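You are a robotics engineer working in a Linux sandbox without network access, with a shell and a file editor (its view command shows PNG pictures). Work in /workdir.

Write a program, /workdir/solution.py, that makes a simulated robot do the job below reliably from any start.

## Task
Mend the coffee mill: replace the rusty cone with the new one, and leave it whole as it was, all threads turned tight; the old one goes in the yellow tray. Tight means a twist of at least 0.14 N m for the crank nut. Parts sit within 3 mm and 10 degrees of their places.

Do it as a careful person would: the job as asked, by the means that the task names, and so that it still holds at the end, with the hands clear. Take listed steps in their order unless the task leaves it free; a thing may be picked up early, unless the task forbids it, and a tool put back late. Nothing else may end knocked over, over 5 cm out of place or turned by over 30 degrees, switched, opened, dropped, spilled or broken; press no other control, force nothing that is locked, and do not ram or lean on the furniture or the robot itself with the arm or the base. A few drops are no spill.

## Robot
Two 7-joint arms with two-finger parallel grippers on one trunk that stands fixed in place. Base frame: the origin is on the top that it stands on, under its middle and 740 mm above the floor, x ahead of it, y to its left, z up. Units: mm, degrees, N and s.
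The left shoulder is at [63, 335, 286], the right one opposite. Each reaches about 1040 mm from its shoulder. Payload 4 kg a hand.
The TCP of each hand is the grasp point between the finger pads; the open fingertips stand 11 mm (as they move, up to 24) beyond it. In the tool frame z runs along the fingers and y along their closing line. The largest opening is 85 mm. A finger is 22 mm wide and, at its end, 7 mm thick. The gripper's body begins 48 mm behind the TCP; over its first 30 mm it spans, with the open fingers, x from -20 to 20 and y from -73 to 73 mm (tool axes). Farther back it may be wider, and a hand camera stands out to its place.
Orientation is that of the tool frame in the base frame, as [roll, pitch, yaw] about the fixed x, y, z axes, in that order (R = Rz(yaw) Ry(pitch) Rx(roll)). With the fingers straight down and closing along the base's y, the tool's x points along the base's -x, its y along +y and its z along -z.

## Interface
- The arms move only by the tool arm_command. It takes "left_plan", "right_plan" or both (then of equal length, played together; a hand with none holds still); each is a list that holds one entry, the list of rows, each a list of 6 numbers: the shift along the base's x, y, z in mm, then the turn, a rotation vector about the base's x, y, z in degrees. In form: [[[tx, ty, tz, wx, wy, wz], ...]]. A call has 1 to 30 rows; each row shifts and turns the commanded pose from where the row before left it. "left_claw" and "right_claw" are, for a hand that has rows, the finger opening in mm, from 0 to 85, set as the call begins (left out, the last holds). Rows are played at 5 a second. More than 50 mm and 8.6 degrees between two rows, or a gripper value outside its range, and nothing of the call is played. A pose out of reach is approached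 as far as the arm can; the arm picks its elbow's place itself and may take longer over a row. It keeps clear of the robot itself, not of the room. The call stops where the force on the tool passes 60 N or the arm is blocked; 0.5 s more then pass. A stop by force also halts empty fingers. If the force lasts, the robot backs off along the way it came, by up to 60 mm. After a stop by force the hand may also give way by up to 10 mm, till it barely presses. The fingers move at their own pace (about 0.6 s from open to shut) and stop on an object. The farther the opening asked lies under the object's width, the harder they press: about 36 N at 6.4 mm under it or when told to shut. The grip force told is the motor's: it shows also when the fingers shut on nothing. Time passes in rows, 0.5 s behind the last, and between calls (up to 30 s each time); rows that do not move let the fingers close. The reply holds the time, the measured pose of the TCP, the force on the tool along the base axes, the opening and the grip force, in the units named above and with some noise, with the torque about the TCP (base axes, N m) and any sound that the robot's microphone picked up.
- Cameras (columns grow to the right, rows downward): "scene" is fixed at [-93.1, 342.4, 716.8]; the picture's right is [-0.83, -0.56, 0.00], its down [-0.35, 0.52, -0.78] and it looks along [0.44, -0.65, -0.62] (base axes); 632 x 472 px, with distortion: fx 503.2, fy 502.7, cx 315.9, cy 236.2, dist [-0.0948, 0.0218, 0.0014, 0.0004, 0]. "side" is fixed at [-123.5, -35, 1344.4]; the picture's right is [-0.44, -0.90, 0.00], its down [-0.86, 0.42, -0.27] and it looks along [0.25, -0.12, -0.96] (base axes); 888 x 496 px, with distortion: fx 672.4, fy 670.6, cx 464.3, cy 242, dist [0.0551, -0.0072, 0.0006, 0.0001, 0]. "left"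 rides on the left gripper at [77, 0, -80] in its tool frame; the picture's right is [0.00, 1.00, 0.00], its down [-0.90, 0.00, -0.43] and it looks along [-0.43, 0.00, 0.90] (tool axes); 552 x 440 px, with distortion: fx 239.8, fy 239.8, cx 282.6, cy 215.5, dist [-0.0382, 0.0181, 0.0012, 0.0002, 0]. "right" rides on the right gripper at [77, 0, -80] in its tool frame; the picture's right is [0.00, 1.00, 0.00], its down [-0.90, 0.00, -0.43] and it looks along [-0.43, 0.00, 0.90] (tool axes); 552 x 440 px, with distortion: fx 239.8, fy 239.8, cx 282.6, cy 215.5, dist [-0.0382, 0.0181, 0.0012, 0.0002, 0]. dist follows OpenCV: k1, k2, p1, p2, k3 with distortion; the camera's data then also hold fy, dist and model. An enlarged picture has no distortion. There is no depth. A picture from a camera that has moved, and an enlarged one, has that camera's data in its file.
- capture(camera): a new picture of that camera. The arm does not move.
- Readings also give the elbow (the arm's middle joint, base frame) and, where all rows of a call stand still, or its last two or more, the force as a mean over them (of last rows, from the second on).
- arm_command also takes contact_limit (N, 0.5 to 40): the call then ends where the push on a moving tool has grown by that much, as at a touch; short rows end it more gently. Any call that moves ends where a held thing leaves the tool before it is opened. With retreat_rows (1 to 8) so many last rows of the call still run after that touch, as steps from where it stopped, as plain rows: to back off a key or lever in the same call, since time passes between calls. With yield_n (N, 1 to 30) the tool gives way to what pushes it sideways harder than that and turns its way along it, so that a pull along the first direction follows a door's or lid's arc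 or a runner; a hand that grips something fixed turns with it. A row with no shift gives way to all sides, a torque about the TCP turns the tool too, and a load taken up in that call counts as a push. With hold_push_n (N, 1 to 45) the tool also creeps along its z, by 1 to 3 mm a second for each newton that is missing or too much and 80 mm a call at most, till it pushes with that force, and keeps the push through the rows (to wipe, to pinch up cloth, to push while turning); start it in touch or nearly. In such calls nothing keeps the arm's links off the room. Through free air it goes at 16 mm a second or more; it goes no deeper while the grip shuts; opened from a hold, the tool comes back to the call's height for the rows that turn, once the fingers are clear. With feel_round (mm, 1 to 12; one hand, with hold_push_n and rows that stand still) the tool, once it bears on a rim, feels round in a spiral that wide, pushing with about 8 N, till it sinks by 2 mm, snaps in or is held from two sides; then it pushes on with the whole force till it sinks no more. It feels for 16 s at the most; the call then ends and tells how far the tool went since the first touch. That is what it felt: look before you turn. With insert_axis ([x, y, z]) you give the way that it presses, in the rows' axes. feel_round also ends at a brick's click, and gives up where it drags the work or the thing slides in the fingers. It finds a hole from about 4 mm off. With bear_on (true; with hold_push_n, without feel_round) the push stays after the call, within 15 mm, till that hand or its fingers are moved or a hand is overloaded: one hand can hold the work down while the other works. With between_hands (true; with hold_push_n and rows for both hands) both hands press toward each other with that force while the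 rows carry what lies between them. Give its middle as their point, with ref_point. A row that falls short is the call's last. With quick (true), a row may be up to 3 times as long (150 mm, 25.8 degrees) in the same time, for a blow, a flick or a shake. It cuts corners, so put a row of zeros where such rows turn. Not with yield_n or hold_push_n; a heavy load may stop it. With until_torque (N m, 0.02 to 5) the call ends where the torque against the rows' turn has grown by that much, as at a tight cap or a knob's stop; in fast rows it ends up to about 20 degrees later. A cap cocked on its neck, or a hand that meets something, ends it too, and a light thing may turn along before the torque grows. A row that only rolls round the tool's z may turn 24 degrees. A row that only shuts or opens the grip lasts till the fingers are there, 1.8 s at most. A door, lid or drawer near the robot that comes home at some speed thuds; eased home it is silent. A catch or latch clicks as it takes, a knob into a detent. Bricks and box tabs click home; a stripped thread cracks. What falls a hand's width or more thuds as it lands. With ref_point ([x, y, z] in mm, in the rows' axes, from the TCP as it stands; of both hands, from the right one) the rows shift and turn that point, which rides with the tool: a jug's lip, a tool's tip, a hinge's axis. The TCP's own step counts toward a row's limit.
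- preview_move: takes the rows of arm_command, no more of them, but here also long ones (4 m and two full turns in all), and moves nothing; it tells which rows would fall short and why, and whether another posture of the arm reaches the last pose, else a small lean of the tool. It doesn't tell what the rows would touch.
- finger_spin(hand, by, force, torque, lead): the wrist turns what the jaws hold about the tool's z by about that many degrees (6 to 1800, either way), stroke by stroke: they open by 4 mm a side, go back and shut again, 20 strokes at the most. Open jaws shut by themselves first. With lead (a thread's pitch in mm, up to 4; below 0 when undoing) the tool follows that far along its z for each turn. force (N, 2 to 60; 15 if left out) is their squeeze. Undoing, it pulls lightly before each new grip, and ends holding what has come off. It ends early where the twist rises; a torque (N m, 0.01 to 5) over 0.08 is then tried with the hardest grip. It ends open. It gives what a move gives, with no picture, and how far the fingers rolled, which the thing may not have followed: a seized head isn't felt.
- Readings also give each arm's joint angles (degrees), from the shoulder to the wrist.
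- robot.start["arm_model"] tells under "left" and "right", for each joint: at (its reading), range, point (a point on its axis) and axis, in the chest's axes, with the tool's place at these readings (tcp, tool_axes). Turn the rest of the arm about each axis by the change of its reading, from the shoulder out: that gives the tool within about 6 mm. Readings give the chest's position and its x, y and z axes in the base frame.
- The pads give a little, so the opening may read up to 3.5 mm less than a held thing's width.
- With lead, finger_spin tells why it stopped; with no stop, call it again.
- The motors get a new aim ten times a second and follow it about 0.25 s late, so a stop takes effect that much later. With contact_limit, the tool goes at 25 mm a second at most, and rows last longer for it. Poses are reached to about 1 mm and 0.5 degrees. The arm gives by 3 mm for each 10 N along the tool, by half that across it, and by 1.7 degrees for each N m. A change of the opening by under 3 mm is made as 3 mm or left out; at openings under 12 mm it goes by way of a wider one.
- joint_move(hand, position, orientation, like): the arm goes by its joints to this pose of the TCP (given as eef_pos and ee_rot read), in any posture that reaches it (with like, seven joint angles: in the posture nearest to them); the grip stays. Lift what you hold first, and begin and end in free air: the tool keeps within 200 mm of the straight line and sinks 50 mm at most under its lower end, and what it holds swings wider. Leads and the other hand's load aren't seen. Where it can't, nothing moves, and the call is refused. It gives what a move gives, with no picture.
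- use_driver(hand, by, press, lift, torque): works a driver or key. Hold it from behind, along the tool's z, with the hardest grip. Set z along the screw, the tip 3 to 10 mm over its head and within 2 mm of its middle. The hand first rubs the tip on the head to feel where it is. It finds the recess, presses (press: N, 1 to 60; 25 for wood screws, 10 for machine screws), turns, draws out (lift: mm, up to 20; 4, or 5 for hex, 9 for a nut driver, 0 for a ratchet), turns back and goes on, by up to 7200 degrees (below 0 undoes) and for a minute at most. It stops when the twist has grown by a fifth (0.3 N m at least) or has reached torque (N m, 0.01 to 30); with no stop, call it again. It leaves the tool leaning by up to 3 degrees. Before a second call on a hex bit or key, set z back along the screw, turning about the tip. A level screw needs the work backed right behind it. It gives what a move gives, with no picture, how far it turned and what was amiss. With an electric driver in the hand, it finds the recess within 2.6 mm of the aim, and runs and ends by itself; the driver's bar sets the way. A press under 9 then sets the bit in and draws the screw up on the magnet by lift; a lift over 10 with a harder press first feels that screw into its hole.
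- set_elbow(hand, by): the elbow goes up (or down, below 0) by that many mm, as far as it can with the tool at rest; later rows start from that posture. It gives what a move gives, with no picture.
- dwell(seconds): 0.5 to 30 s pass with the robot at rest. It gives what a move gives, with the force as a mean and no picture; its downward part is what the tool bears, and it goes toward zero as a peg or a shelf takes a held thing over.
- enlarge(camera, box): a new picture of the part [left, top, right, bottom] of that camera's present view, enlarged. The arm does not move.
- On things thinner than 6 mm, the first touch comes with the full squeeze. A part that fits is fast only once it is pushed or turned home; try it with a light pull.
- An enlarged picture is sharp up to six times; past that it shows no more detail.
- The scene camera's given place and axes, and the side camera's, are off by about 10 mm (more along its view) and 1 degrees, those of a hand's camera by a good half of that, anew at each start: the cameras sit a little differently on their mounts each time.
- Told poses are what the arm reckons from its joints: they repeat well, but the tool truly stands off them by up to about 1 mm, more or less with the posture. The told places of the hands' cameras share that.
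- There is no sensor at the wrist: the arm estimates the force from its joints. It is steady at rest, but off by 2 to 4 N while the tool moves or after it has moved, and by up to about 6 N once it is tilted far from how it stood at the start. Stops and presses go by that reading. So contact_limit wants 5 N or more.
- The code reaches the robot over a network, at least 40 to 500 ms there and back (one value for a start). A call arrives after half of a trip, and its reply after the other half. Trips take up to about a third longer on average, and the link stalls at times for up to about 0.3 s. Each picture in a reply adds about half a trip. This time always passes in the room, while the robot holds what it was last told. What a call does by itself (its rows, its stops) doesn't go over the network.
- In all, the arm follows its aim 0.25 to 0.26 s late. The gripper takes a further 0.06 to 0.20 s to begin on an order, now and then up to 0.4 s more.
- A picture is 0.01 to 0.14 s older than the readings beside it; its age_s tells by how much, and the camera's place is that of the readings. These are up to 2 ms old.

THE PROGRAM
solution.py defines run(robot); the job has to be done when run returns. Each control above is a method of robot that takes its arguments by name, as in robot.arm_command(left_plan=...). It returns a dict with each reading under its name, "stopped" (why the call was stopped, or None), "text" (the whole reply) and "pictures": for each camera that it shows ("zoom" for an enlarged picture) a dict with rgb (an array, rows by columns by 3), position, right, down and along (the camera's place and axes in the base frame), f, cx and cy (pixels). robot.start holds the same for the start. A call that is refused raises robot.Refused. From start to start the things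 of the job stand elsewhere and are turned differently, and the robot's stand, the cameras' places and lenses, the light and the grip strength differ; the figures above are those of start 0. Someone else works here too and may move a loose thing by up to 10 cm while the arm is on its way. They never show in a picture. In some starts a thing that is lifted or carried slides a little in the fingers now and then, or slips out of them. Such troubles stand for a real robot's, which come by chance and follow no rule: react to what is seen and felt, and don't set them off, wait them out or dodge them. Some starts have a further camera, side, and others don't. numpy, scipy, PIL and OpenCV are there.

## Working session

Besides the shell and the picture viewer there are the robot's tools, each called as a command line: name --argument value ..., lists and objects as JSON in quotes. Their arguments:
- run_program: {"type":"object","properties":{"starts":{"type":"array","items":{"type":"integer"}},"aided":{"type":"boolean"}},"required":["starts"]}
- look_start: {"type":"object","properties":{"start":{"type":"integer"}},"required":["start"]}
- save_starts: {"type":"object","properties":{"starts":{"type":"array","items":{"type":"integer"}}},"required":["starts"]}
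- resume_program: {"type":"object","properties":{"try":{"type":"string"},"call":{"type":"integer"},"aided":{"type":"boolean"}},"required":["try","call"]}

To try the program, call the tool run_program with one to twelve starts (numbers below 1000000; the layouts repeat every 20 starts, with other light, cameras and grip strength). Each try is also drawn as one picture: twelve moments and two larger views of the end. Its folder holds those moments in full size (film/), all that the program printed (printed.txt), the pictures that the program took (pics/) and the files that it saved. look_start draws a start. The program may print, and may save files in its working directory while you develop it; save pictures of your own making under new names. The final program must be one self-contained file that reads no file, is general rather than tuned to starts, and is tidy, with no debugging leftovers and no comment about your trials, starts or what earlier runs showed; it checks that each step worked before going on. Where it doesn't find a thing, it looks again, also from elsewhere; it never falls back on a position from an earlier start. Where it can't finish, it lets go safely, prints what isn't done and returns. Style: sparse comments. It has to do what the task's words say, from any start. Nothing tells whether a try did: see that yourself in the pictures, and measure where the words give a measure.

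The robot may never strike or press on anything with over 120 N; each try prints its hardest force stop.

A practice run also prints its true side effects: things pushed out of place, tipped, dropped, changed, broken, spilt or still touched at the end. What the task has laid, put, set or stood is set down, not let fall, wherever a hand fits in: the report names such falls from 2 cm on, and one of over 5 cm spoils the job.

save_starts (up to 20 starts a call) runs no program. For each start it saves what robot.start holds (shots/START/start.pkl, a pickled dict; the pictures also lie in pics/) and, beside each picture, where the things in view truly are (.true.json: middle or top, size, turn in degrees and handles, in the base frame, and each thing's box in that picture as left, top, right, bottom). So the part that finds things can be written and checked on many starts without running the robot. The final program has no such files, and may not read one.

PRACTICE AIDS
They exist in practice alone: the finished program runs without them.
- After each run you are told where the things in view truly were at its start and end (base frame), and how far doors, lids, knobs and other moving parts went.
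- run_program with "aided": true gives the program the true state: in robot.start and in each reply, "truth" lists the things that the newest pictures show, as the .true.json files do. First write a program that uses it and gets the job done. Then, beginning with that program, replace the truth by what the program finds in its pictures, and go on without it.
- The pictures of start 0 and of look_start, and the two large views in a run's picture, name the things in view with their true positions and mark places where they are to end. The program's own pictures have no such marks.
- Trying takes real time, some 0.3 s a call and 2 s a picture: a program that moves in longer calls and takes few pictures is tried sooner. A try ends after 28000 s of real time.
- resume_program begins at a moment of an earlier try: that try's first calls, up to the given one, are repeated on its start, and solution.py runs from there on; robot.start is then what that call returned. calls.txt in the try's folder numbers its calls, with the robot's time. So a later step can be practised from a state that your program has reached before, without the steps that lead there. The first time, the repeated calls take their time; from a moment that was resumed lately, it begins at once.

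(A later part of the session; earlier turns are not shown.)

View /workdir/runs/023_start10/film.png

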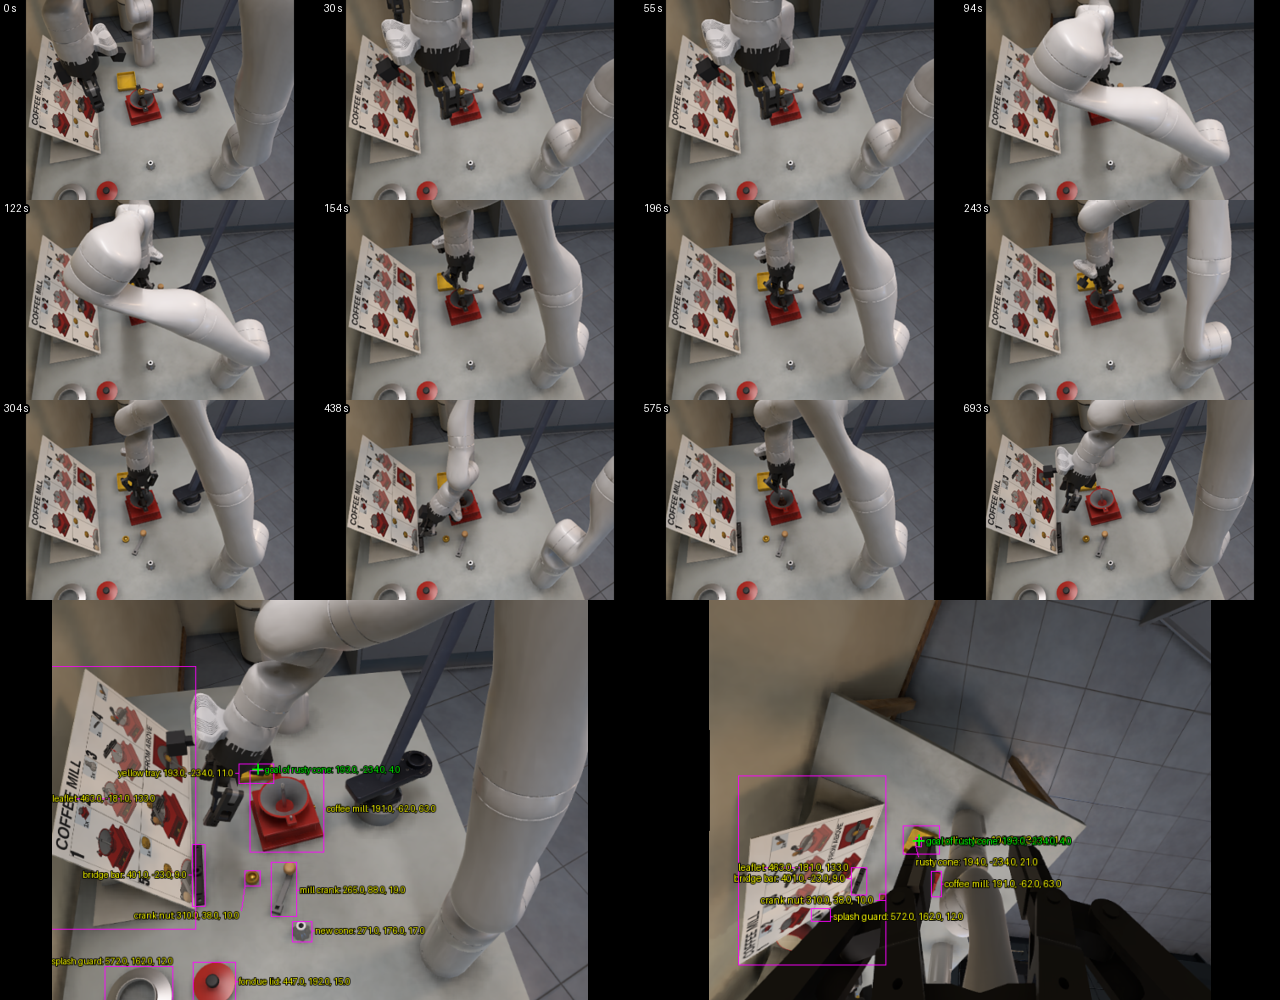

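```bash
cd /workdir; ls; wc -l src/*; cat mk.sh; free -m
```

```text
dd.py
dev.py
drops_all.pkl
e1.py
e10.py
e2.py
e3.py
e4.py
e5.py
e6.py
e7.py
e8.py
e9.py
ed.py
g1.py
g2.py
g3.py
g4.py
g5.py
geo.py
h1.py
holds.pkl
hook.py
hook_drop.py
hunt_res.pkl
lib0.py
m1.py
mk.sh
o1.txt
o2.txt
pics
pk.py
runs
rv.py
shots
showlog.py
solution.py
src
src_015
src_017
src_019
src_020
start0
t1.py
t2.py
t3.py
t4.py
t5.py
t6.py
t7.py
t8.py
tools.py
tr.sh
v1.py
v2.py
v3.py
v4.py
v5.py
v6.py
v6b.py
v7.py
v8.py
view
w1.py
w2.py
  234 src/a_geom.py
  161 src/b_models.py
  249 src/c_vision.py
  136 src/c_wfind.py
  104 src/d_room.py
   90 src/d_sgrasp.py
  232 src/e_arm.py
  791 src/f_job.py
 1997 total
#!/bin/bash
cd /workdir; cat src/*.py > solution.py; [ "$1" = final ] || cat hook.py >> solution.py; [ "$1" = drop ] && cat hook_drop.py >> solution.py; python -c "import ast;ast.parse(open('solution.py').read())" && wc -l solution.py
               total        used        free      shared  buff/cache   available
Mem:            3984         356        3403          13         460        3628
Swap:              0           0           0
```

```bash
cd /workdir; cat src/a_geom.py src/b_models.py src/c_vision.py
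```

```text
"""Mend the coffee mill: take it apart, swap the cone, and build it up again.

Things are found by fitting edge models of them to the hand cameras' pictures.
A pose is a 4 x 4 matrix. The tool's yaw is the way that its camera side points.
"""
from collections import namedtuple
from contextlib import suppress
from functools import lru_cache

import cv2
import numpy as np
from scipy import ndimage
from scipy.spatial import ConvexHull, cKDTree
from scipy.spatial.transform import Rotation

X, Y, Z = np.eye(3)


# ---------------------------------------------------------------- geometry

def wrap(angle, period=360.0):
    return (angle + period / 2) % period - period / 2


def unit(v):
    return v / np.maximum(np.linalg.norm(v, axis=-1, keepdims=True), 1e-9)


def turn(vector):
    return Rotation.from_rotvec(vector, degrees=True).as_matrix()


def rotvec(R):
    return Rotation.from_matrix(R[:3, :3]).as_rotvec(degrees=True)


def frame(position=(0, 0, 0), R=np.eye(3)):
    T = np.eye(4)
    T[:3, :3], T[:3, 3] = R, position
    return T


def inverse(T):
    return frame(-T[:3, :3].T @ T[:3, 3], T[:3, :3].T)


def apply(T, points):
    return np.asarray(points, float) @ T[:3, :3].T + T[:3, 3]


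def swept(poses, points):
    """The points at each of many poses."""
    return points @ poses[:, :3, :3].transpose(0, 2, 1) + poses[:, None, :3, 3]


def shifted(T, by):
    return frame(T[:3, 3] + by, T[:3, :3])


def standing(x=0.0, y=0.0, z=0.0, yaw=0.0):
    return frame((x, y, z), turn(Z * yaw))


def tool(position, yaw, tilt=0.0):
    """Fingers down, the camera towards `yaw`; a positive tilt points the fingers to the camera's side."""
    return frame(position, turn(Z * yaw) @ np.diag([1.0, -1.0, -1.0]) @ turn(Y * tilt))


def backed(T, by):
    return T @ frame((0, 0, -by))


def raised(T, z):
    return shifted(T, Z * max(z - T[2, 3], 0))


def grid(*axes):
    return np.stack(np.meshgrid(*axes, indexing="ij"), -1).reshape(-1, len(axes)).astype(float)


def span(reach, step):
    return np.arange(-np.ceil(reach / step), np.ceil(reach / step) + 0.5) * step


def bearing(v):
    return float(np.degrees(np.arctan2(v[1], v[0])))


def heading(angle):
    return turn(Z * angle)[:, 0]


def sphere(n):
    z, a = np.linspace(1, -1, n), np.arange(n) * 2.39996
    return np.c_[np.sqrt(1 - z * z) * np.cos(a), np.sqrt(1 - z * z) * np.sin(a), z]


COMPASS = cKDTree(sphere(900))


def between(a, b):
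    """The least turn from direction a to direction b, as a rotation vector."""
    axis = np.cross(a, b)
    return unit(axis) * np.degrees(np.arctan2(np.linalg.norm(axis), np.dot(a, b)))


def lean(T):
    return float(np.degrees(np.arccos(np.clip(T[2, 2], -1, 1))))


def apart(A, B):
    return float(np.linalg.norm(A[:3, 3] - B[:3, 3]))


def askew(A, B):
    return float(np.linalg.norm(rotvec(A @ inverse(B))))


def ring(radius, z, x=0.0, y=0.0, n=32):
    a = np.arange(n) * 2 * np.pi / n
    return np.c_[x + radius * np.cos(a), y + radius * np.sin(a), np.full(n, float(z))]


def square(half_x, half_y, z, x=0.0, y=0.0):
    return np.array([[x + i * half_x, y + j * half_y, z] for i, j in ((1, 1), (-1, 1), (-1, -1), (1, -1))], float)


def block(half_x, half_y, z0, z1, x=0.0, y=0.0):
    return np.vstack([square(half_x, half_y, z0, x, y), square(half_x, half_y, z1, x, y)])


def lathe(profile, x=0.0, y=0.0, n=32):
    return np.vstack([ring(r, z, x, y, n) for r, z in profile])


class Shape:
    """Convex solids (smooth ones show only their outline) and closed marks on upper or lower faces."""

    def __init__(self, solids=(), smooth=(), marks=(), under=(), blind=()):
        self.pieces = solids, smooth, marks, under, blind
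        corners, edges, self.planes, self.boxes = [], [], [], []
        count = 0
        for points, kind in [(p, 2) for p in solids] + [(p, 1) for p in smooth] + [(p, 0) for p in blind]:
            hull = ConvexHull(points)
            self.planes.append(np.unique(hull.equations.round(4), axis=0))
            self.boxes.append((hull.min_bound, hull.max_bound))
            for i, (simplex, others) in enumerate(zip(hull.simplices, hull.neighbors)):
                for k, j in enumerate(others):
                    m, n = hull.equations[i, :3], hull.equations[j, :3]
                    if kind and j > i and m @ n < 0.99999:
                        edges.append([*(np.delete(simplex, k) + count), *m, *n, kind == 2 and m @ n < 0.8])
            corners.append(points)
            count += len(points)
        self.bulk = np.vstack(corners) if corners else np.zeros((0, 3))
        for points, normal in [(p, Z) for p in marks] + [(p, -Z) for p in under]:
            n = len(points)
            edges += [[count + i, count + (i + 1) % n, *normal, *normal, True] for i in range(n)]
            corners.append(points)
            count += n
        edges = np.array(edges, float).reshape(-1, 9)
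        self.corners = np.vstack(corners)
        self.ends = edges[:, :2].astype(int)
        self.normals = edges[:, 2:5], edges[:, 5:8]
        self.sharp = edges[:, 8] > 0
        low, high = self.corners.min(0), self.corners.max(0)
        self.middle, self.radius = (low + high) / 2, np.linalg.norm(high - low) / 2

    def outline(self, eye, step):
        """Points, about `step` mm apart, of the edges that face the eye, with the edges' directions."""
        a, b = self.corners[self.ends[:, 0]], self.corners[self.ends[:, 1]]
        one, two = (((eye - a) * n).sum(1) > 0 for n in self.normals)
        shown = np.flatnonzero((one != two) | (self.sharp & one & two))
        length = np.linalg.norm(b[shown] - a[shown], axis=1)
        end = np.cumsum(length)
        at = np.arange(step / 2, end[-1] if len(end) else 0, step)
        i = np.searchsorted(end, at)
        edge, part = shown[i], 1 - (end[i] - at) / length[i]
        along = b[edge] - a[edge]
        return a[edge] + part[:, None] * along, unit(along), edge, part

    def first_hit(self, eye, rays, margin=0.0):
        """The multiple of each ray at which it meets the shape."""
        first = np.full(len(rays), np.inf)
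        for planes in self.planes:
            slope = rays @ planes[:, :3].T
            t = (margin - planes[:, :3] @ eye - planes[:, 3]) / np.where(np.abs(slope) < 1e-9, 1e-9, slope)
            enter = np.where(slope < 0, t, 0).max(1, initial=0)
            first = np.minimum(first, np.where(enter < np.where(slope >= 0, t, np.inf).min(1), enter, np.inf))
        return first

    def hides(self, points, eye, margin=-0.2):
        return self.first_hit(eye, points - eye, margin) < 1

    def gap(self, points, most):
        """About how far each point lies outside the shape, up to `most`."""
        gap = np.full(len(points), float(most))
        for planes, (low, high) in zip(self.planes, self.boxes):
            near = np.flatnonzero(((points > low - most) & (points < high + most)).all(1))
            gap[near] = np.minimum(gap[near], (points[near] @ planes[:, :3].T + planes[:, 3]).max(1))
        return gap


def clearance(points, known, most):
    """How far each point lies outside all the known (shape, pose) pairs, up to `most`."""
    flat = points.reshape(-1, 3)
    gap = np.full(len(flat), float(most))
    for shape, T in known:
        away = flat - apply(T, shape.middle)
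        close = np.flatnonzero(np.einsum("ij,ij->i", away, away) < (shape.radius + most) ** 2)
        gap[close] = np.minimum(gap[close], shape.gap(apply(inverse(T), flat[close]), most))
    return gap.reshape(points.shape[:-1])


def pieces(shape, T=np.eye(4)):
    solids, smooth, _, _, blind = shape.pieces
    return [apply(T, points) for points in [*solids, *smooth, *blind]]


def speckle(solids, step):
    """Points about `step` mm apart that stand for these convex solids."""
    points = []
    for corners in solids:
        for a, b, c in corners[ConvexHull(corners).simplices]:
            n = int(max(np.linalg.norm(b - a), np.linalg.norm(c - a), np.linalg.norm(c - b)) / step) + 1
            parts = grid(np.arange(n + 1), np.arange(n + 1)) / n
            points.append(a + parts[parts.sum(1) < 1.001] @ [b - a, c - a])
    points = np.vstack(points)
    points = points[np.argsort(-np.linalg.norm(points - points.mean(0), axis=1))]
    return points[np.unique((points / step).round(), axis=0, return_index=True)[1]]


def joined(*items):
    """One shape from upright (shape, pose) pairs."""
    return Shape(*([apply(T, piece) for shape, T in items for piece in shape.pieces[kind]] for kind in range(5)))


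# ---------------------------------------------------------------- the things, in mm

def lobed(outer, inner, z, lobes):
    points = ring(1, z, n=8 * lobes)
    points[:, :2] *= (inner + (outer - inner) * np.cos(np.arange(8 * lobes) * np.pi / 8) ** 2)[:, None]
    return points


def rounded(half_x, half_y, radius, z):
    return np.vstack([ring(radius, z, x, y, 16)[np.arange(4 * k, 4 * k + 5) % 16]
                      for k, (x, y, _) in enumerate(square(half_x - radius, half_y - radius, 0))])


SIDES = (1, -1)
RIM, SHAFT_TOP, PIN_X, KNOB_X, TRAY_FLOOR = 84.0, 125.0, 58.4, 76.3, 4.0
NUT_TIGHT, NUT_LOOSE, NUT_OPENING, PITCH, TIGHT = 114.3, 121.0, 39, 1.0, 0.14

MILL = Shape(
    [block(65, 65, 0, 6.5), block(57.3, 57.3, 43, 50.5)]
    + [block(7.6, 8.7, 76.5, RIM, k * 58.7) for k in SIDES]
    + [lathe([(3, RIM), (3, 93.3), (2.3, 94.5)], k * PIN_X, n=16) for k in SIDES],
    marks=[ring(51.4, RIM, n=64), ring(47.4, RIM, n=64)],
    blind=[block(52, 52, 6.5, 43)]
    + [np.array([heading(a + b) * r + Z * z for b in (0, 22.5) for r, z in ((19.2, 50), (22, 50), (48.4, 83.5), (51, 83.5))])
       for a in np.arange(16) * 22.5])
SHAFT = Shape([lathe([(4, 50), (4, 102.2)], n=16), block(2.95, 2.95, 102.2, 112.7),
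               lathe([(3, 112.7), (3, 123.5), (2, SHAFT_TOP)], n=16)])
CONE = Shape(
    [lathe([(8.9, 14.5), (8.9, 33)])],
    smooth=[np.vstack([lobed(r, 0.87 * r, z, 9) for r, z in ((18, 0), (17.5, 3.5), (15.2, 9), (11.5, 13.2), (9, 14.5))])],
    marks=[ring(4.55, 33), lobed(18, 15.7, 1.4, 9)], under=[ring(4.55, 0), lobed(18, 15.7, 0, 9)])
BAR = Shape(
    [block(67, 9, 0, 6.2), lathe([(8.9, 6.2), (8.9, 17.8)])] + [block(18.4, 6.9, 6.2, 11.6, k * 29.4) for k in SIDES],
    marks=[ring(4.75, 17.8)] + [ring(3.6, 6.2, k * PIN_X) for k in SIDES],
    under=[ring(4.75, 0)] + [ring(3.6, 0, k * PIN_X) for k in SIDES])
CRANK = Shape(
    [block(9, 9, 0, 12), block(38.2, 5.9, 4, 10, 46.5)],
    smooth=[lathe([(5.5, 19), (11.6, 27), (12.4, 31), (12.2, 35), (11, 38), (7, 39.8)], KNOB_X, n=24),
            lathe([(4.8, 10), (4.8, 19)], KNOB_X, n=16)],
    marks=[square(4.1, 4.1, 12)], under=[square(4.1, 4.1, 0)])
NUT = Shape(
    [lathe([(13, 4.8), (13, 15.8)])],
    smooth=[lathe([(8.9, 15.8), (7.4, 18), (5.2, 19.8), (2, 20.9)], n=24), lathe([(7, 0), (7, 4.8)], n=24)],
    marks=[ring(9, 15.9)], under=[ring(3.2, 0)])
TRAY = Shape([np.vstack([rounded(49.8, 42.4, 8, z) for z in (0, 22)])], marks=[rounded(47.3, 39.9, 6, 22)])
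TRAY_WALLS = Shape(blind=[block(48, 41, 0, 2)] + [block(1.3, 42, 0, 22, k * 48.5) for k in SIDES]
                   + [block(49, 1.3, 0, 22, 0, k * 41.1) for k in SIDES])


# Boxes that the pads can take: middle, half sizes, closing axis, and how poor a hold it is. The first is the plain one.
PINCHES = {
    CONE: [((0, 0, 27), (0, 8.75, 6), 1, 0), ((0, 0, 1.5), (0, 17.2, 1.5), 1, 14)],
    NUT: [((0, 0, 10.5), (0, 13.25, 5), 1, 0)],
    BAR: [((0, 0, 8.6), (0, 9, 8.6), 1, 0), ((0, 0, 14.7), (8.9, 0, 3.1), 0, 3), ((0, 0, 8.9), (7, 7, 8.9), 2, 3)]
    + [((k * 40, 0, 3.1), (10, 9, 3.1), 1, 6) for k in SIDES] + [((k * 28, 0, 5.8), (10, 6.9, 5.8), 2, 4) for k in SIDES],
    CRANK: [((0, 0, 9), (9, 9, 3), 1, 0), ((0, 0, 5), (9, 9, 5), 1, 3), ((0, 0, 6), (8, 8, 6), 2, 3),
            ((38, 0, 7), (10, 5.9, 3), 1, 5), ((KNOB_X, 0, 32), (12.4, 0, 3), 0, 4), ((KNOB_X, 0, 32), (0, 12.4, 3), 1, 10)]}


class Thing:
    """A loose thing. `colour` bounds the layers of a View at the points `tinted`, against the table's."""

    def __init__(self, name, shape, period, tinted, colour, body=None):
        self.name, self.shape, self.body, self.period = name, shape, body or shape, period
        self.round = period < 180
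        self.tinted, self.colour = tinted, np.array(colour, float).T
        self.pose, self.views, self.lost = None, [], False

    def alike(self, A, B, shift=10, angle=25):
        """Whether two poses are nearly the same, for all that the thing's shape can tell."""
        spin = 0 if self.round else wrap(bearing((inverse(A) @ B)[:, 0]), self.period)
        return (np.linalg.norm(apply(A, self.shape.middle) - apply(B, self.shape.middle)) < shift
                and lean(inverse(A) @ B) < angle and abs(spin) < angle)


def toppling(hull, weight):
    """For each direction of the compass that may point down, the one that does once the thing has come to rest."""
    solid, share = ConvexHull(hull), np.linspace(0, 1, 30)[:, None, None, None]
    faces = solid.equations[:, :3]
    edges = unit(faces[:, None] * (1 - share) + faces[solid.neighbors] * share).reshape(-1, 3)
    downs = np.vstack([COMPASS.data, edges[np.unique((edges * 40).round(), axis=0, return_index=True)[1]]])
    height = ((hull - weight) @ downs.T).max(0)
    lowest = np.array([near[height[near].argmin()] for near in cKDTree(downs).query_ball_point(downs, 0.14)])
    for _ in range(6):
        lowest = lowest[lowest]
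    return downs[lowest[:COMPASS.n]]


class Part(Thing):
    """A part of the mill. `home` is its proper pose on the mill, `seat` its present one, `weight` its centre of mass."""

    def __init__(self, name, shape, period, tinted, colour, home, weight):
        super().__init__(name, shape, period, tinted, colour)
        self.home = self.seat = home
        self.points = speckle(pieces(shape), 7)
        self.hull, self.weight = shape.bulk[ConvexHull(shape.bulk).vertices], np.array(weight, float)
        self.ends = toppling(self.hull, self.weight)
        self.rest = self.lying(self.ends[-1])
        self.rests = [self.lying(down) for down in self.ends[::9]] + [self.rest] * 30
        self.misses, self.tried = 0, []

    def lying(self, down):
        """The pose on the table in which that direction of the part points down."""
        R = turn(between(down, -Z)) if down[2] < 0.999 else turn(180 * X)
        return frame(-Z * (self.hull @ R[2]).min(), R)


def yaws(thing, step):
    return np.linspace(0, thing.period, int(np.ceil(thing.period / step)), endpoint=False) if thing.period else [0.0]


CAMERA = frame((77, 0, -80), turn(-Y * 25.5) @ turn(Z * 90))


def fingertip(opening):
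    """How far the fingers reach beyond the TCP."""
    return np.sqrt(57.15 ** 2 - (opening / 2 - 7) ** 2) - 34


def pads(opening):
    tip, face = fingertip(opening), 0.5085 * opening
    rubber = [(11.1, tip - 36.3)] + [(6.9 + 4.2 * np.cos(a), tip - 4.2 + 4.2 * np.sin(a)) for a in np.arange(4) * np.pi / 6]
    return Shape([block(11.1, 2.6, tip - 37, tip - 2.6, 0, k * (face + 4.1)) for k in SIDES],
< truncated lines 360-366 >
...:
    """The room that the fingers and the palm take up, in the tool's frame."""
    tip, face = fingertip(opening), opening / 2
    links = [(11.3, [(face, tip), (face + 7.3, tip), (face + 13.5, tip - 9), (face + 15, tip - 37), (face, tip - 37)]),
             (14, [(face + 2, tip - 38), (face + 14, tip - 33), (face + 32, tip - 52), (face + 24, tip - 64)]),
             (20, [(face + 1, tip - 40), (face + 13, tip - 38), (face + 15, tip - 48), (21, -90), (6, -84)]),
             (15, [(face + 18, tip - 52), (face + 32, tip - 46), (63 + 0.15 * opening, -72), (45, -92)])]
    return Shape(blind=[np.array([(j * x, k * y, z) for y, z in side for j in SIDES]) for x, side in links for k in SIDES]
                 + [block(24, 20, -79, -48), lathe([(34, -56), (39, -79)], n=12)])


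@lru_cache(maxsize=None)
def finger_points(opening, step):
    """Points of the fingers, which grow a little longer as they shut."""
    tip, face = fingertip(max(opening - 15, 14)), opening / 2
    outline = [(7.3, 0, 0), (7.3, 3, 0), (11.2, 0, 3.6), (11.2, 7.3, 3), (7.3, 7.3, 1.5), (11.2, 13.5, 10),
               (11.2, 15, 37), (11.2, 0, 37)]
    corners = [np.array([(j * x, k * (face + y), tip - z) for x, y, z in outline for j in SIDES]) for k in SIDES]
    return np.vstack([*corners, speckle(corners, step)])


@lru_cache(maxsize=None)
def palm_points(opening, step):
    """Points of the rest of the hand, with its camera and wrist."""
    near = pieces(gripper(opening))[2:] + [block(26, 46, -112, -68, 70)]
    return np.vstack([speckle(near, step), speckle([lathe([(49, -78), (50, -350)], n=12)], 20)])


def hand_points(opening, fine=False):
    return np.vstack([finger_points(opening, 3 if fine else 7), palm_points(opening, 7 if fine else 20)])


# ---------------------------------------------------------------- fitting shapes to pictures

class View:
    """An undistorted picture, the pose of its camera, and what is known to stand in the way."""

    def __init__(self, picture, pose, screens=(), white=0.0):
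        self.rgb = np.ascontiguousarray(picture["rgb"])
        self.pose, self.screens, self.white = pose, list(screens), white
        self.f, self.centre = picture["f"], np.array([picture["cx"], picture["cy"]])
        self.size = np.array(self.rgb.shape[1::-1])
        r, g, b = np.moveaxis(np.log(cv2.GaussianBlur(self.rgb.astype(np.float32), (0, 0), 0.8) + 12), 2, 0)
        self.layers = np.dstack([(r + g + b) / 3, 0.8 * (r - g), 0.6 * (g - b)])
        steps = np.linalg.norm(self.layers[:, 2:] - self.layers[:, :-2], axis=2) / 2
        self.faint = 0.008 + 3 * float(np.median(steps))
        self.fields = {}

    @property
    def eye(self):
        return self.pose[:3, 3]

    def project(self, points):
        local = (points - self.eye) @ self.pose[:3, :3]
        return local[..., :2] / np.maximum(local[..., 2:], 1.0) * self.f + self.centre

    def covers(self, pixels, border=2):
        return ((pixels >= border) & (pixels <= self.size - 1 - border)).all(-1)

    def ray(self, pixels):
        flat = (np.asarray(pixels, float) - self.centre) / self.f
        return np.concatenate([flat, np.ones_like(flat[..., :1])], -1) @ self.pose[:3, :3].T

    def on_level(self, pixels, z):
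        ray = self.ray(pixels)
        return self.eye + ray * ((z - self.eye[2]) / np.minimum(ray[..., 2:], -1e-3))

    def scale(self, point):
        """Pixels for each mm at that point."""
        return self.f / max((point - self.eye) @ self.pose[:3, 2], 20.0)

    def pick(self, image, points):
        """The image's values at these points, and zero outside it."""
        pixels = self.project(points).round().astype(int)
        inside = pixels.clip(0, self.size - 1)
        return image[inside[..., 1], inside[..., 0]] * self.covers(pixels, 0)

    def coloured(self, thing):
        return cv2.inRange(self.layers, *(thing.colour + self.white)) > 0

    def stencil(self, pieces, grow=0):
        """The pixels that these convex sets of points cover."""
        image = np.zeros(self.rgb.shape[:2], np.uint8)
        for points in pieces:
            cv2.fillConvexPoly(image, cv2.convexHull(self.project(points).clip(-2e4, 2e4).round().astype(np.int32)), 1)
        return cv2.dilate(image, np.ones((2 * grow + 1,) * 2, np.uint8)) > 0

    def screened(self, points, screens=(), margin=0.6):
        hidden = np.zeros(len(points), bool)
        for shape, T in [*self.screens, *screens]:
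            back = inverse(T)
            hidden |= shape.hides(apply(back, points), apply(back, self.eye), margin)
        return hidden

    def edges(self, shape, T, screens=(), spacing=5.0, border=3):
        """Edge points of the shape that this view should show: place, direction, pixel, normal."""
        eye, middle = apply(inverse(T), self.eye), apply(T, shape.middle)
        if not self.covers(self.project(middle), border - 1.5 * shape.radius * self.scale(middle)):
            return np.zeros((0, 3)), np.zeros((0, 2)), np.zeros((0, 2))
        step = max(spacing / self.scale(middle), 0.3)
        local, along, edge, part = shape.outline(eye, step)
        points = apply(T, local)
        pixels = self.project(points)
        keep = np.flatnonzero(self.covers(pixels, border))
        keep = keep[~shape.hides(local[keep], eye)]
        keep = keep[~self.screened(points[keep], screens)]
        run = self.project(apply(T, local[keep] + 0.1 * along[keep])) - pixels[keep]
        return local[keep], pixels[keep], unit(run)[:, ::-1] * [1, -1]

    def field(self, blur):
        """The picture's edges as vectors at twice their angle, spread over `blur` pixels."""
        if 0 not in self.fields:
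            gx, gy = (cv2.Sobel(self.layers, cv2.CV_32F, i, 1 - i) / 8 for i in (1, 0))
            doubled = np.dstack([(gx * gx - gy * gy).sum(2), 2 * (gx * gy).sum(2)])
            power = np.linalg.norm(doubled, axis=2)
            angle = np.arctan2(doubled[..., 1], doubled[..., 0]) / 2
            v, u = np.indices(power.shape, dtype=np.float32)
            ahead, behind = (cv2.remap(power, u + k * np.cos(angle), v + k * np.sin(angle), cv2.INTER_LINEAR)
                             for k in SIDES)
            self.fields[0] = doubled * (((power >= ahead) & (power >= behind)) / (power + self.faint ** 2))[..., None]
        blur = 1.4 ** round(np.log(max(blur, 1.0)) / np.log(1.4))
        if blur not in self.fields:
            soft = cv2.GaussianBlur(self.fields[0], (0, 0), blur) * 2.5 * blur
            soft[[0, -1]], soft[:, [0, -1]] = 0, 0
            self.fields[blur] = np.float16(soft / np.maximum(np.linalg.norm(soft, axis=2, keepdims=True), 1))
        return self.fields[blur]

    def profiles(self, pixels, normals, offsets):
        """Contrast across each edge point, at evenly spaced offsets along its normal."""
        gap = offsets[1] - offsets[0]
        reach = np.r_[offsets[0] - gap, offsets, offsets[-1] + gap]
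        total = 0
        for side in (-1.5, 0, 1.5):
            start = pixels + side * normals[:, ::-1] * [1, -1]
            at = (start[:, None] + reach[:, None] * normals[:, None]).astype(np.float32)
            total = total + cv2.remap(self.layers, at, None, cv2.INTER_LINEAR, borderMode=cv2.BORDER_REPLICATE)
        return np.linalg.norm(total[:, 2:] - total[:, :-2], axis=2) / (6 * gap)

    def peaks(self, pixels, normals, reach):
        """Where edges cross each normal, and how clear (0 to 1) each is."""
        offsets = np.arange(-np.ceil(reach) - 1, np.ceil(reach) + 1.5)
        contrast = self.profiles(pixels, normals, offsets)
        before, here, after = contrast[:, :-2], contrast[:, 1:-1], contrast[:, 2:]
        fine = 0.5 * (before - after) / np.minimum(before - 2 * here + after, -1e-9)
        clear = here ** 2 / (here ** 2 + self.faint ** 2) * (0.6 + 0.4 * here / (here + 0.1))
        return offsets[1:-1] + fine.clip(-0.5, 0.5), clear * ((here >= before) & (here > after))


def nudge(T, step, pivot):
    """T after a shift and a turn about the pivot, both in the axes of the frame `pivot`."""
    return pivot @ frame(step[:3], turn(step[3:])) @ inverse(pivot) @ T


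def slopes(view, points, normals, pivot):
    """How far each edge point moves along its normal for each of nudge's six numbers."""
    R = view.pose[:3, :3]
    local = (points - view.eye) @ R
    depth = local[:, 2:]
    push = np.c_[normals, -(normals * local[:, :2]).sum(1, keepdims=True) / depth] * view.f / depth
    push = push @ R.T @ pivot[:3, :3]
    return np.c_[push, np.cross(apply(inverse(pivot), points), push) * np.pi / 180]


def attraction(at, clear, offset, width):
    """The mean place of the edges near each offset, and how much to trust it."""
    pull = clear * np.exp(-0.5 * ((at - offset[:, None]) / width) ** 2)
    total = pull.sum(1)
    return (pull * at).sum(1) / (total + 1e-9), total / (total + 0.25)


def agreement(views, shape, T, screens=(), slack=0.35):
    """The share of the shape's edges that the pictures bear out, and their length in mm."""
    hits, length = [np.zeros(0)], 0.0
    for view in views:
        local, pixels, normals = view.edges(shape, T, screens)
        if len(local):
            scale = view.scale(apply(T, shape.middle))
            width = max(0.9, slack * scale)
            at, clear = view.peaks(pixels, normals, 2 * width)
            hits.append((clear * np.exp(-0.5 * (at / width) ** 2)).max(1))
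            length = max(length, len(local) * max(5.0 / scale, 0.3))
    hits = np.concatenate(hits)
    return (float(hits.sum() / (len(hits) + 3)), length)


def scan(view, shape, T, shifts, blur, screens=()):
    """How well the shape's edges meet the picture's when T is moved by each shift; `blur` is in mm."""
    scale = view.scale(apply(T, shape.middle))
    local, _, normals = view.edges(shape, T, screens, spacing=max(2.0, blur * scale), border=-60)
    doubled = np.c_[normals[:, 0] ** 2 - normals[:, 1] ** 2, 2 * normals[:, 0] * normals[:, 1]]
    pixels = view.project(apply(T, local) + shifts[:, None]).round().clip(0, view.size - 1).astype(int)
    whole = len(shape.outline(apply(inverse(T), view.eye), max(2.0 / scale, blur))[0])
    found = view.field(blur * scale)[pixels[..., 1], pixels[..., 0]]
    return np.einsum("nmk,mk->n", found, doubled) / max(len(local), 0.4 * whole)


def adjust(sights, T, spread, reach, axes=np.eye(3), pivot=(0, 0, 0), mount_spread=(0,) * 6):
    """Refine T, and the camera's place on its mount, from (view, shape, screens, fixed pose or None) sights."""
    spread = np.maximum(np.r_[spread, mount_spread].astype(float), 1e-4)
    moved, mount = np.zeros(12), np.eye(4)
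    for stage_reach in (reach, min(reach / 2.5, 1.5), 0.5):
        found = []
        for view, shape, screens, fixed in sights:
            pose = T if fixed is None else fixed
            local, pixels, normals = view.edges(shape, pose, screens)
            if len(local):
                wide = np.clip(stage_reach * view.scale(apply(pose, shape.middle)), 2.0, 45.0)
                found.append((view, fixed, local, pixels, normals, wide, *view.peaks(pixels, normals, 1.6 * wide)))
        for narrow in (0.7, 0.7, 0.55, 0.45, 0.35, 0.3, 0.25, 0.25):
            about = frame(apply(T, pivot), axes[:3, :3])
            stiffness, force = np.diag(spread ** -2), -moved * spread ** -2
            for view, fixed, local, pixels, normals, wide, at, clear in found:
                points = apply(T if fixed is None else fixed, local)
                offset = ((view.project(points) - pixels) * normals).sum(1)
                width = max(wide * narrow, 0.8)
                goal, trust = attraction(at, clear, offset, width)
                J = np.c_[slopes(view, points, normals, about) * (fixed is None),
                          -slopes(view, points, normals, view.pose)]
                weight = 0.15 * trust / width ** 2
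                stiffness += (J.T * weight) @ J
                force += J.T @ (weight * (goal - offset))
            step = np.linalg.solve(stiffness, force)
            T, moved = nudge(T, step[:6], about), moved + step
            if any(mount_spread):
                change = frame(step[6:9], turn(step[9:]))
                mount = mount @ change
                for view in {sight[0] for sight in sights}:
                    view.pose = view.pose @ change
    return T, mount


def fit(views, shape, T, spread, reach=3.0, screens=(), axes=np.eye(3), pivot=(0, 0, 0)):
    """Refine T. `spread` is how far each of its six numbers is expected to be off, in `axes`."""
    return adjust([(view, shape, screens, None) for view in views], T, spread, reach, axes, pivot)[0]


def stitch(tiles, whole, zoom=2):
    """One sharp picture from enlarged parts of a view, each brought to the exposure of the whole."""
    size = tuple(zoom * np.array(whole["rgb"].shape[1::-1]))
    f, cx, cy = zoom * whole["f"], zoom * whole["cx"], zoom * whole["cy"]
    rgb = None
    for tile in [whole, *tiles]:
        k = f / tile["f"]
        warp = np.array([[k, 0, cx - k * tile["cx"]], [0, k, cy - k * tile["cy"]]])
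        laid = cv2.warpAffine(np.dstack([tile["rgb"], np.ones_like(tile["rgb"][..., 0])]).astype(np.float32), warp, size)
        if rgb is None:
            rgb = laid[..., :3]
        inside = laid[..., 3] > 0.99
        rgb[inside] = laid[inside, :3] * np.median((rgb[inside] + 1) / (laid[inside, :3] + 1))
    return {"rgb": rgb.clip(0, 255).astype(np.uint8), "f": f, "cx": cx, "cy": cy}


def colour_share(view, thing, T, screens=()):
    points = apply(T, thing.tinted)
    shown = view.covers(view.project(points)) & ~view.screened(points, screens)
    return (view.pick(view.coloured(thing), points[shown]).sum() + 0.5) / (shown.sum() + 1)


def spot(view, thing, cells, rests, blur, bare, screens=(), count=4):
    """The likeliest poses of a thing that rests, in one of the given ways, on one of the cells amid bare table."""
    mask = view.coloured(thing)
    middles = cells + Z * thing.shape.middle[2]
    away = view.pick(cv2.distanceTransform(np.uint8(~mask), cv2.DIST_L2, 3) + 1e-3, middles)
    cells, found = cells[(away > 0) & (away < 1.5 * thing.shape.radius * view.scale(middles.mean(0)))], []
    for rest in rests:
        kept = cells[view.pick(mask, apply(rest, thing.tinted) + cells[:, None]).mean(1) > 0.45]
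        patches = np.floor(kept[:, :2] / 70) @ [1000, 1]
        for patch in np.unique(patches):
            places = kept[patches == patch]
            middle = places.mean(0)
            score = scan(view, thing.shape, shifted(rest, middle), places - middle, blur, screens)
            T = shifted(rest, places[score.argmax()])
            around = ring(1.3 * thing.shape.radius + 8, 0, *apply(T, thing.shape.middle)[:2])
            found.append((score.max() * (0.5 + min(view.pick(bare, around).mean(), 0.5)), T))
    best = []
    for _, T in sorted(found, key=lambda item: -item[0]):
        if len(best) < count and not any(thing.alike(T, other) for other in best):
            best.append(T)
    return best
```

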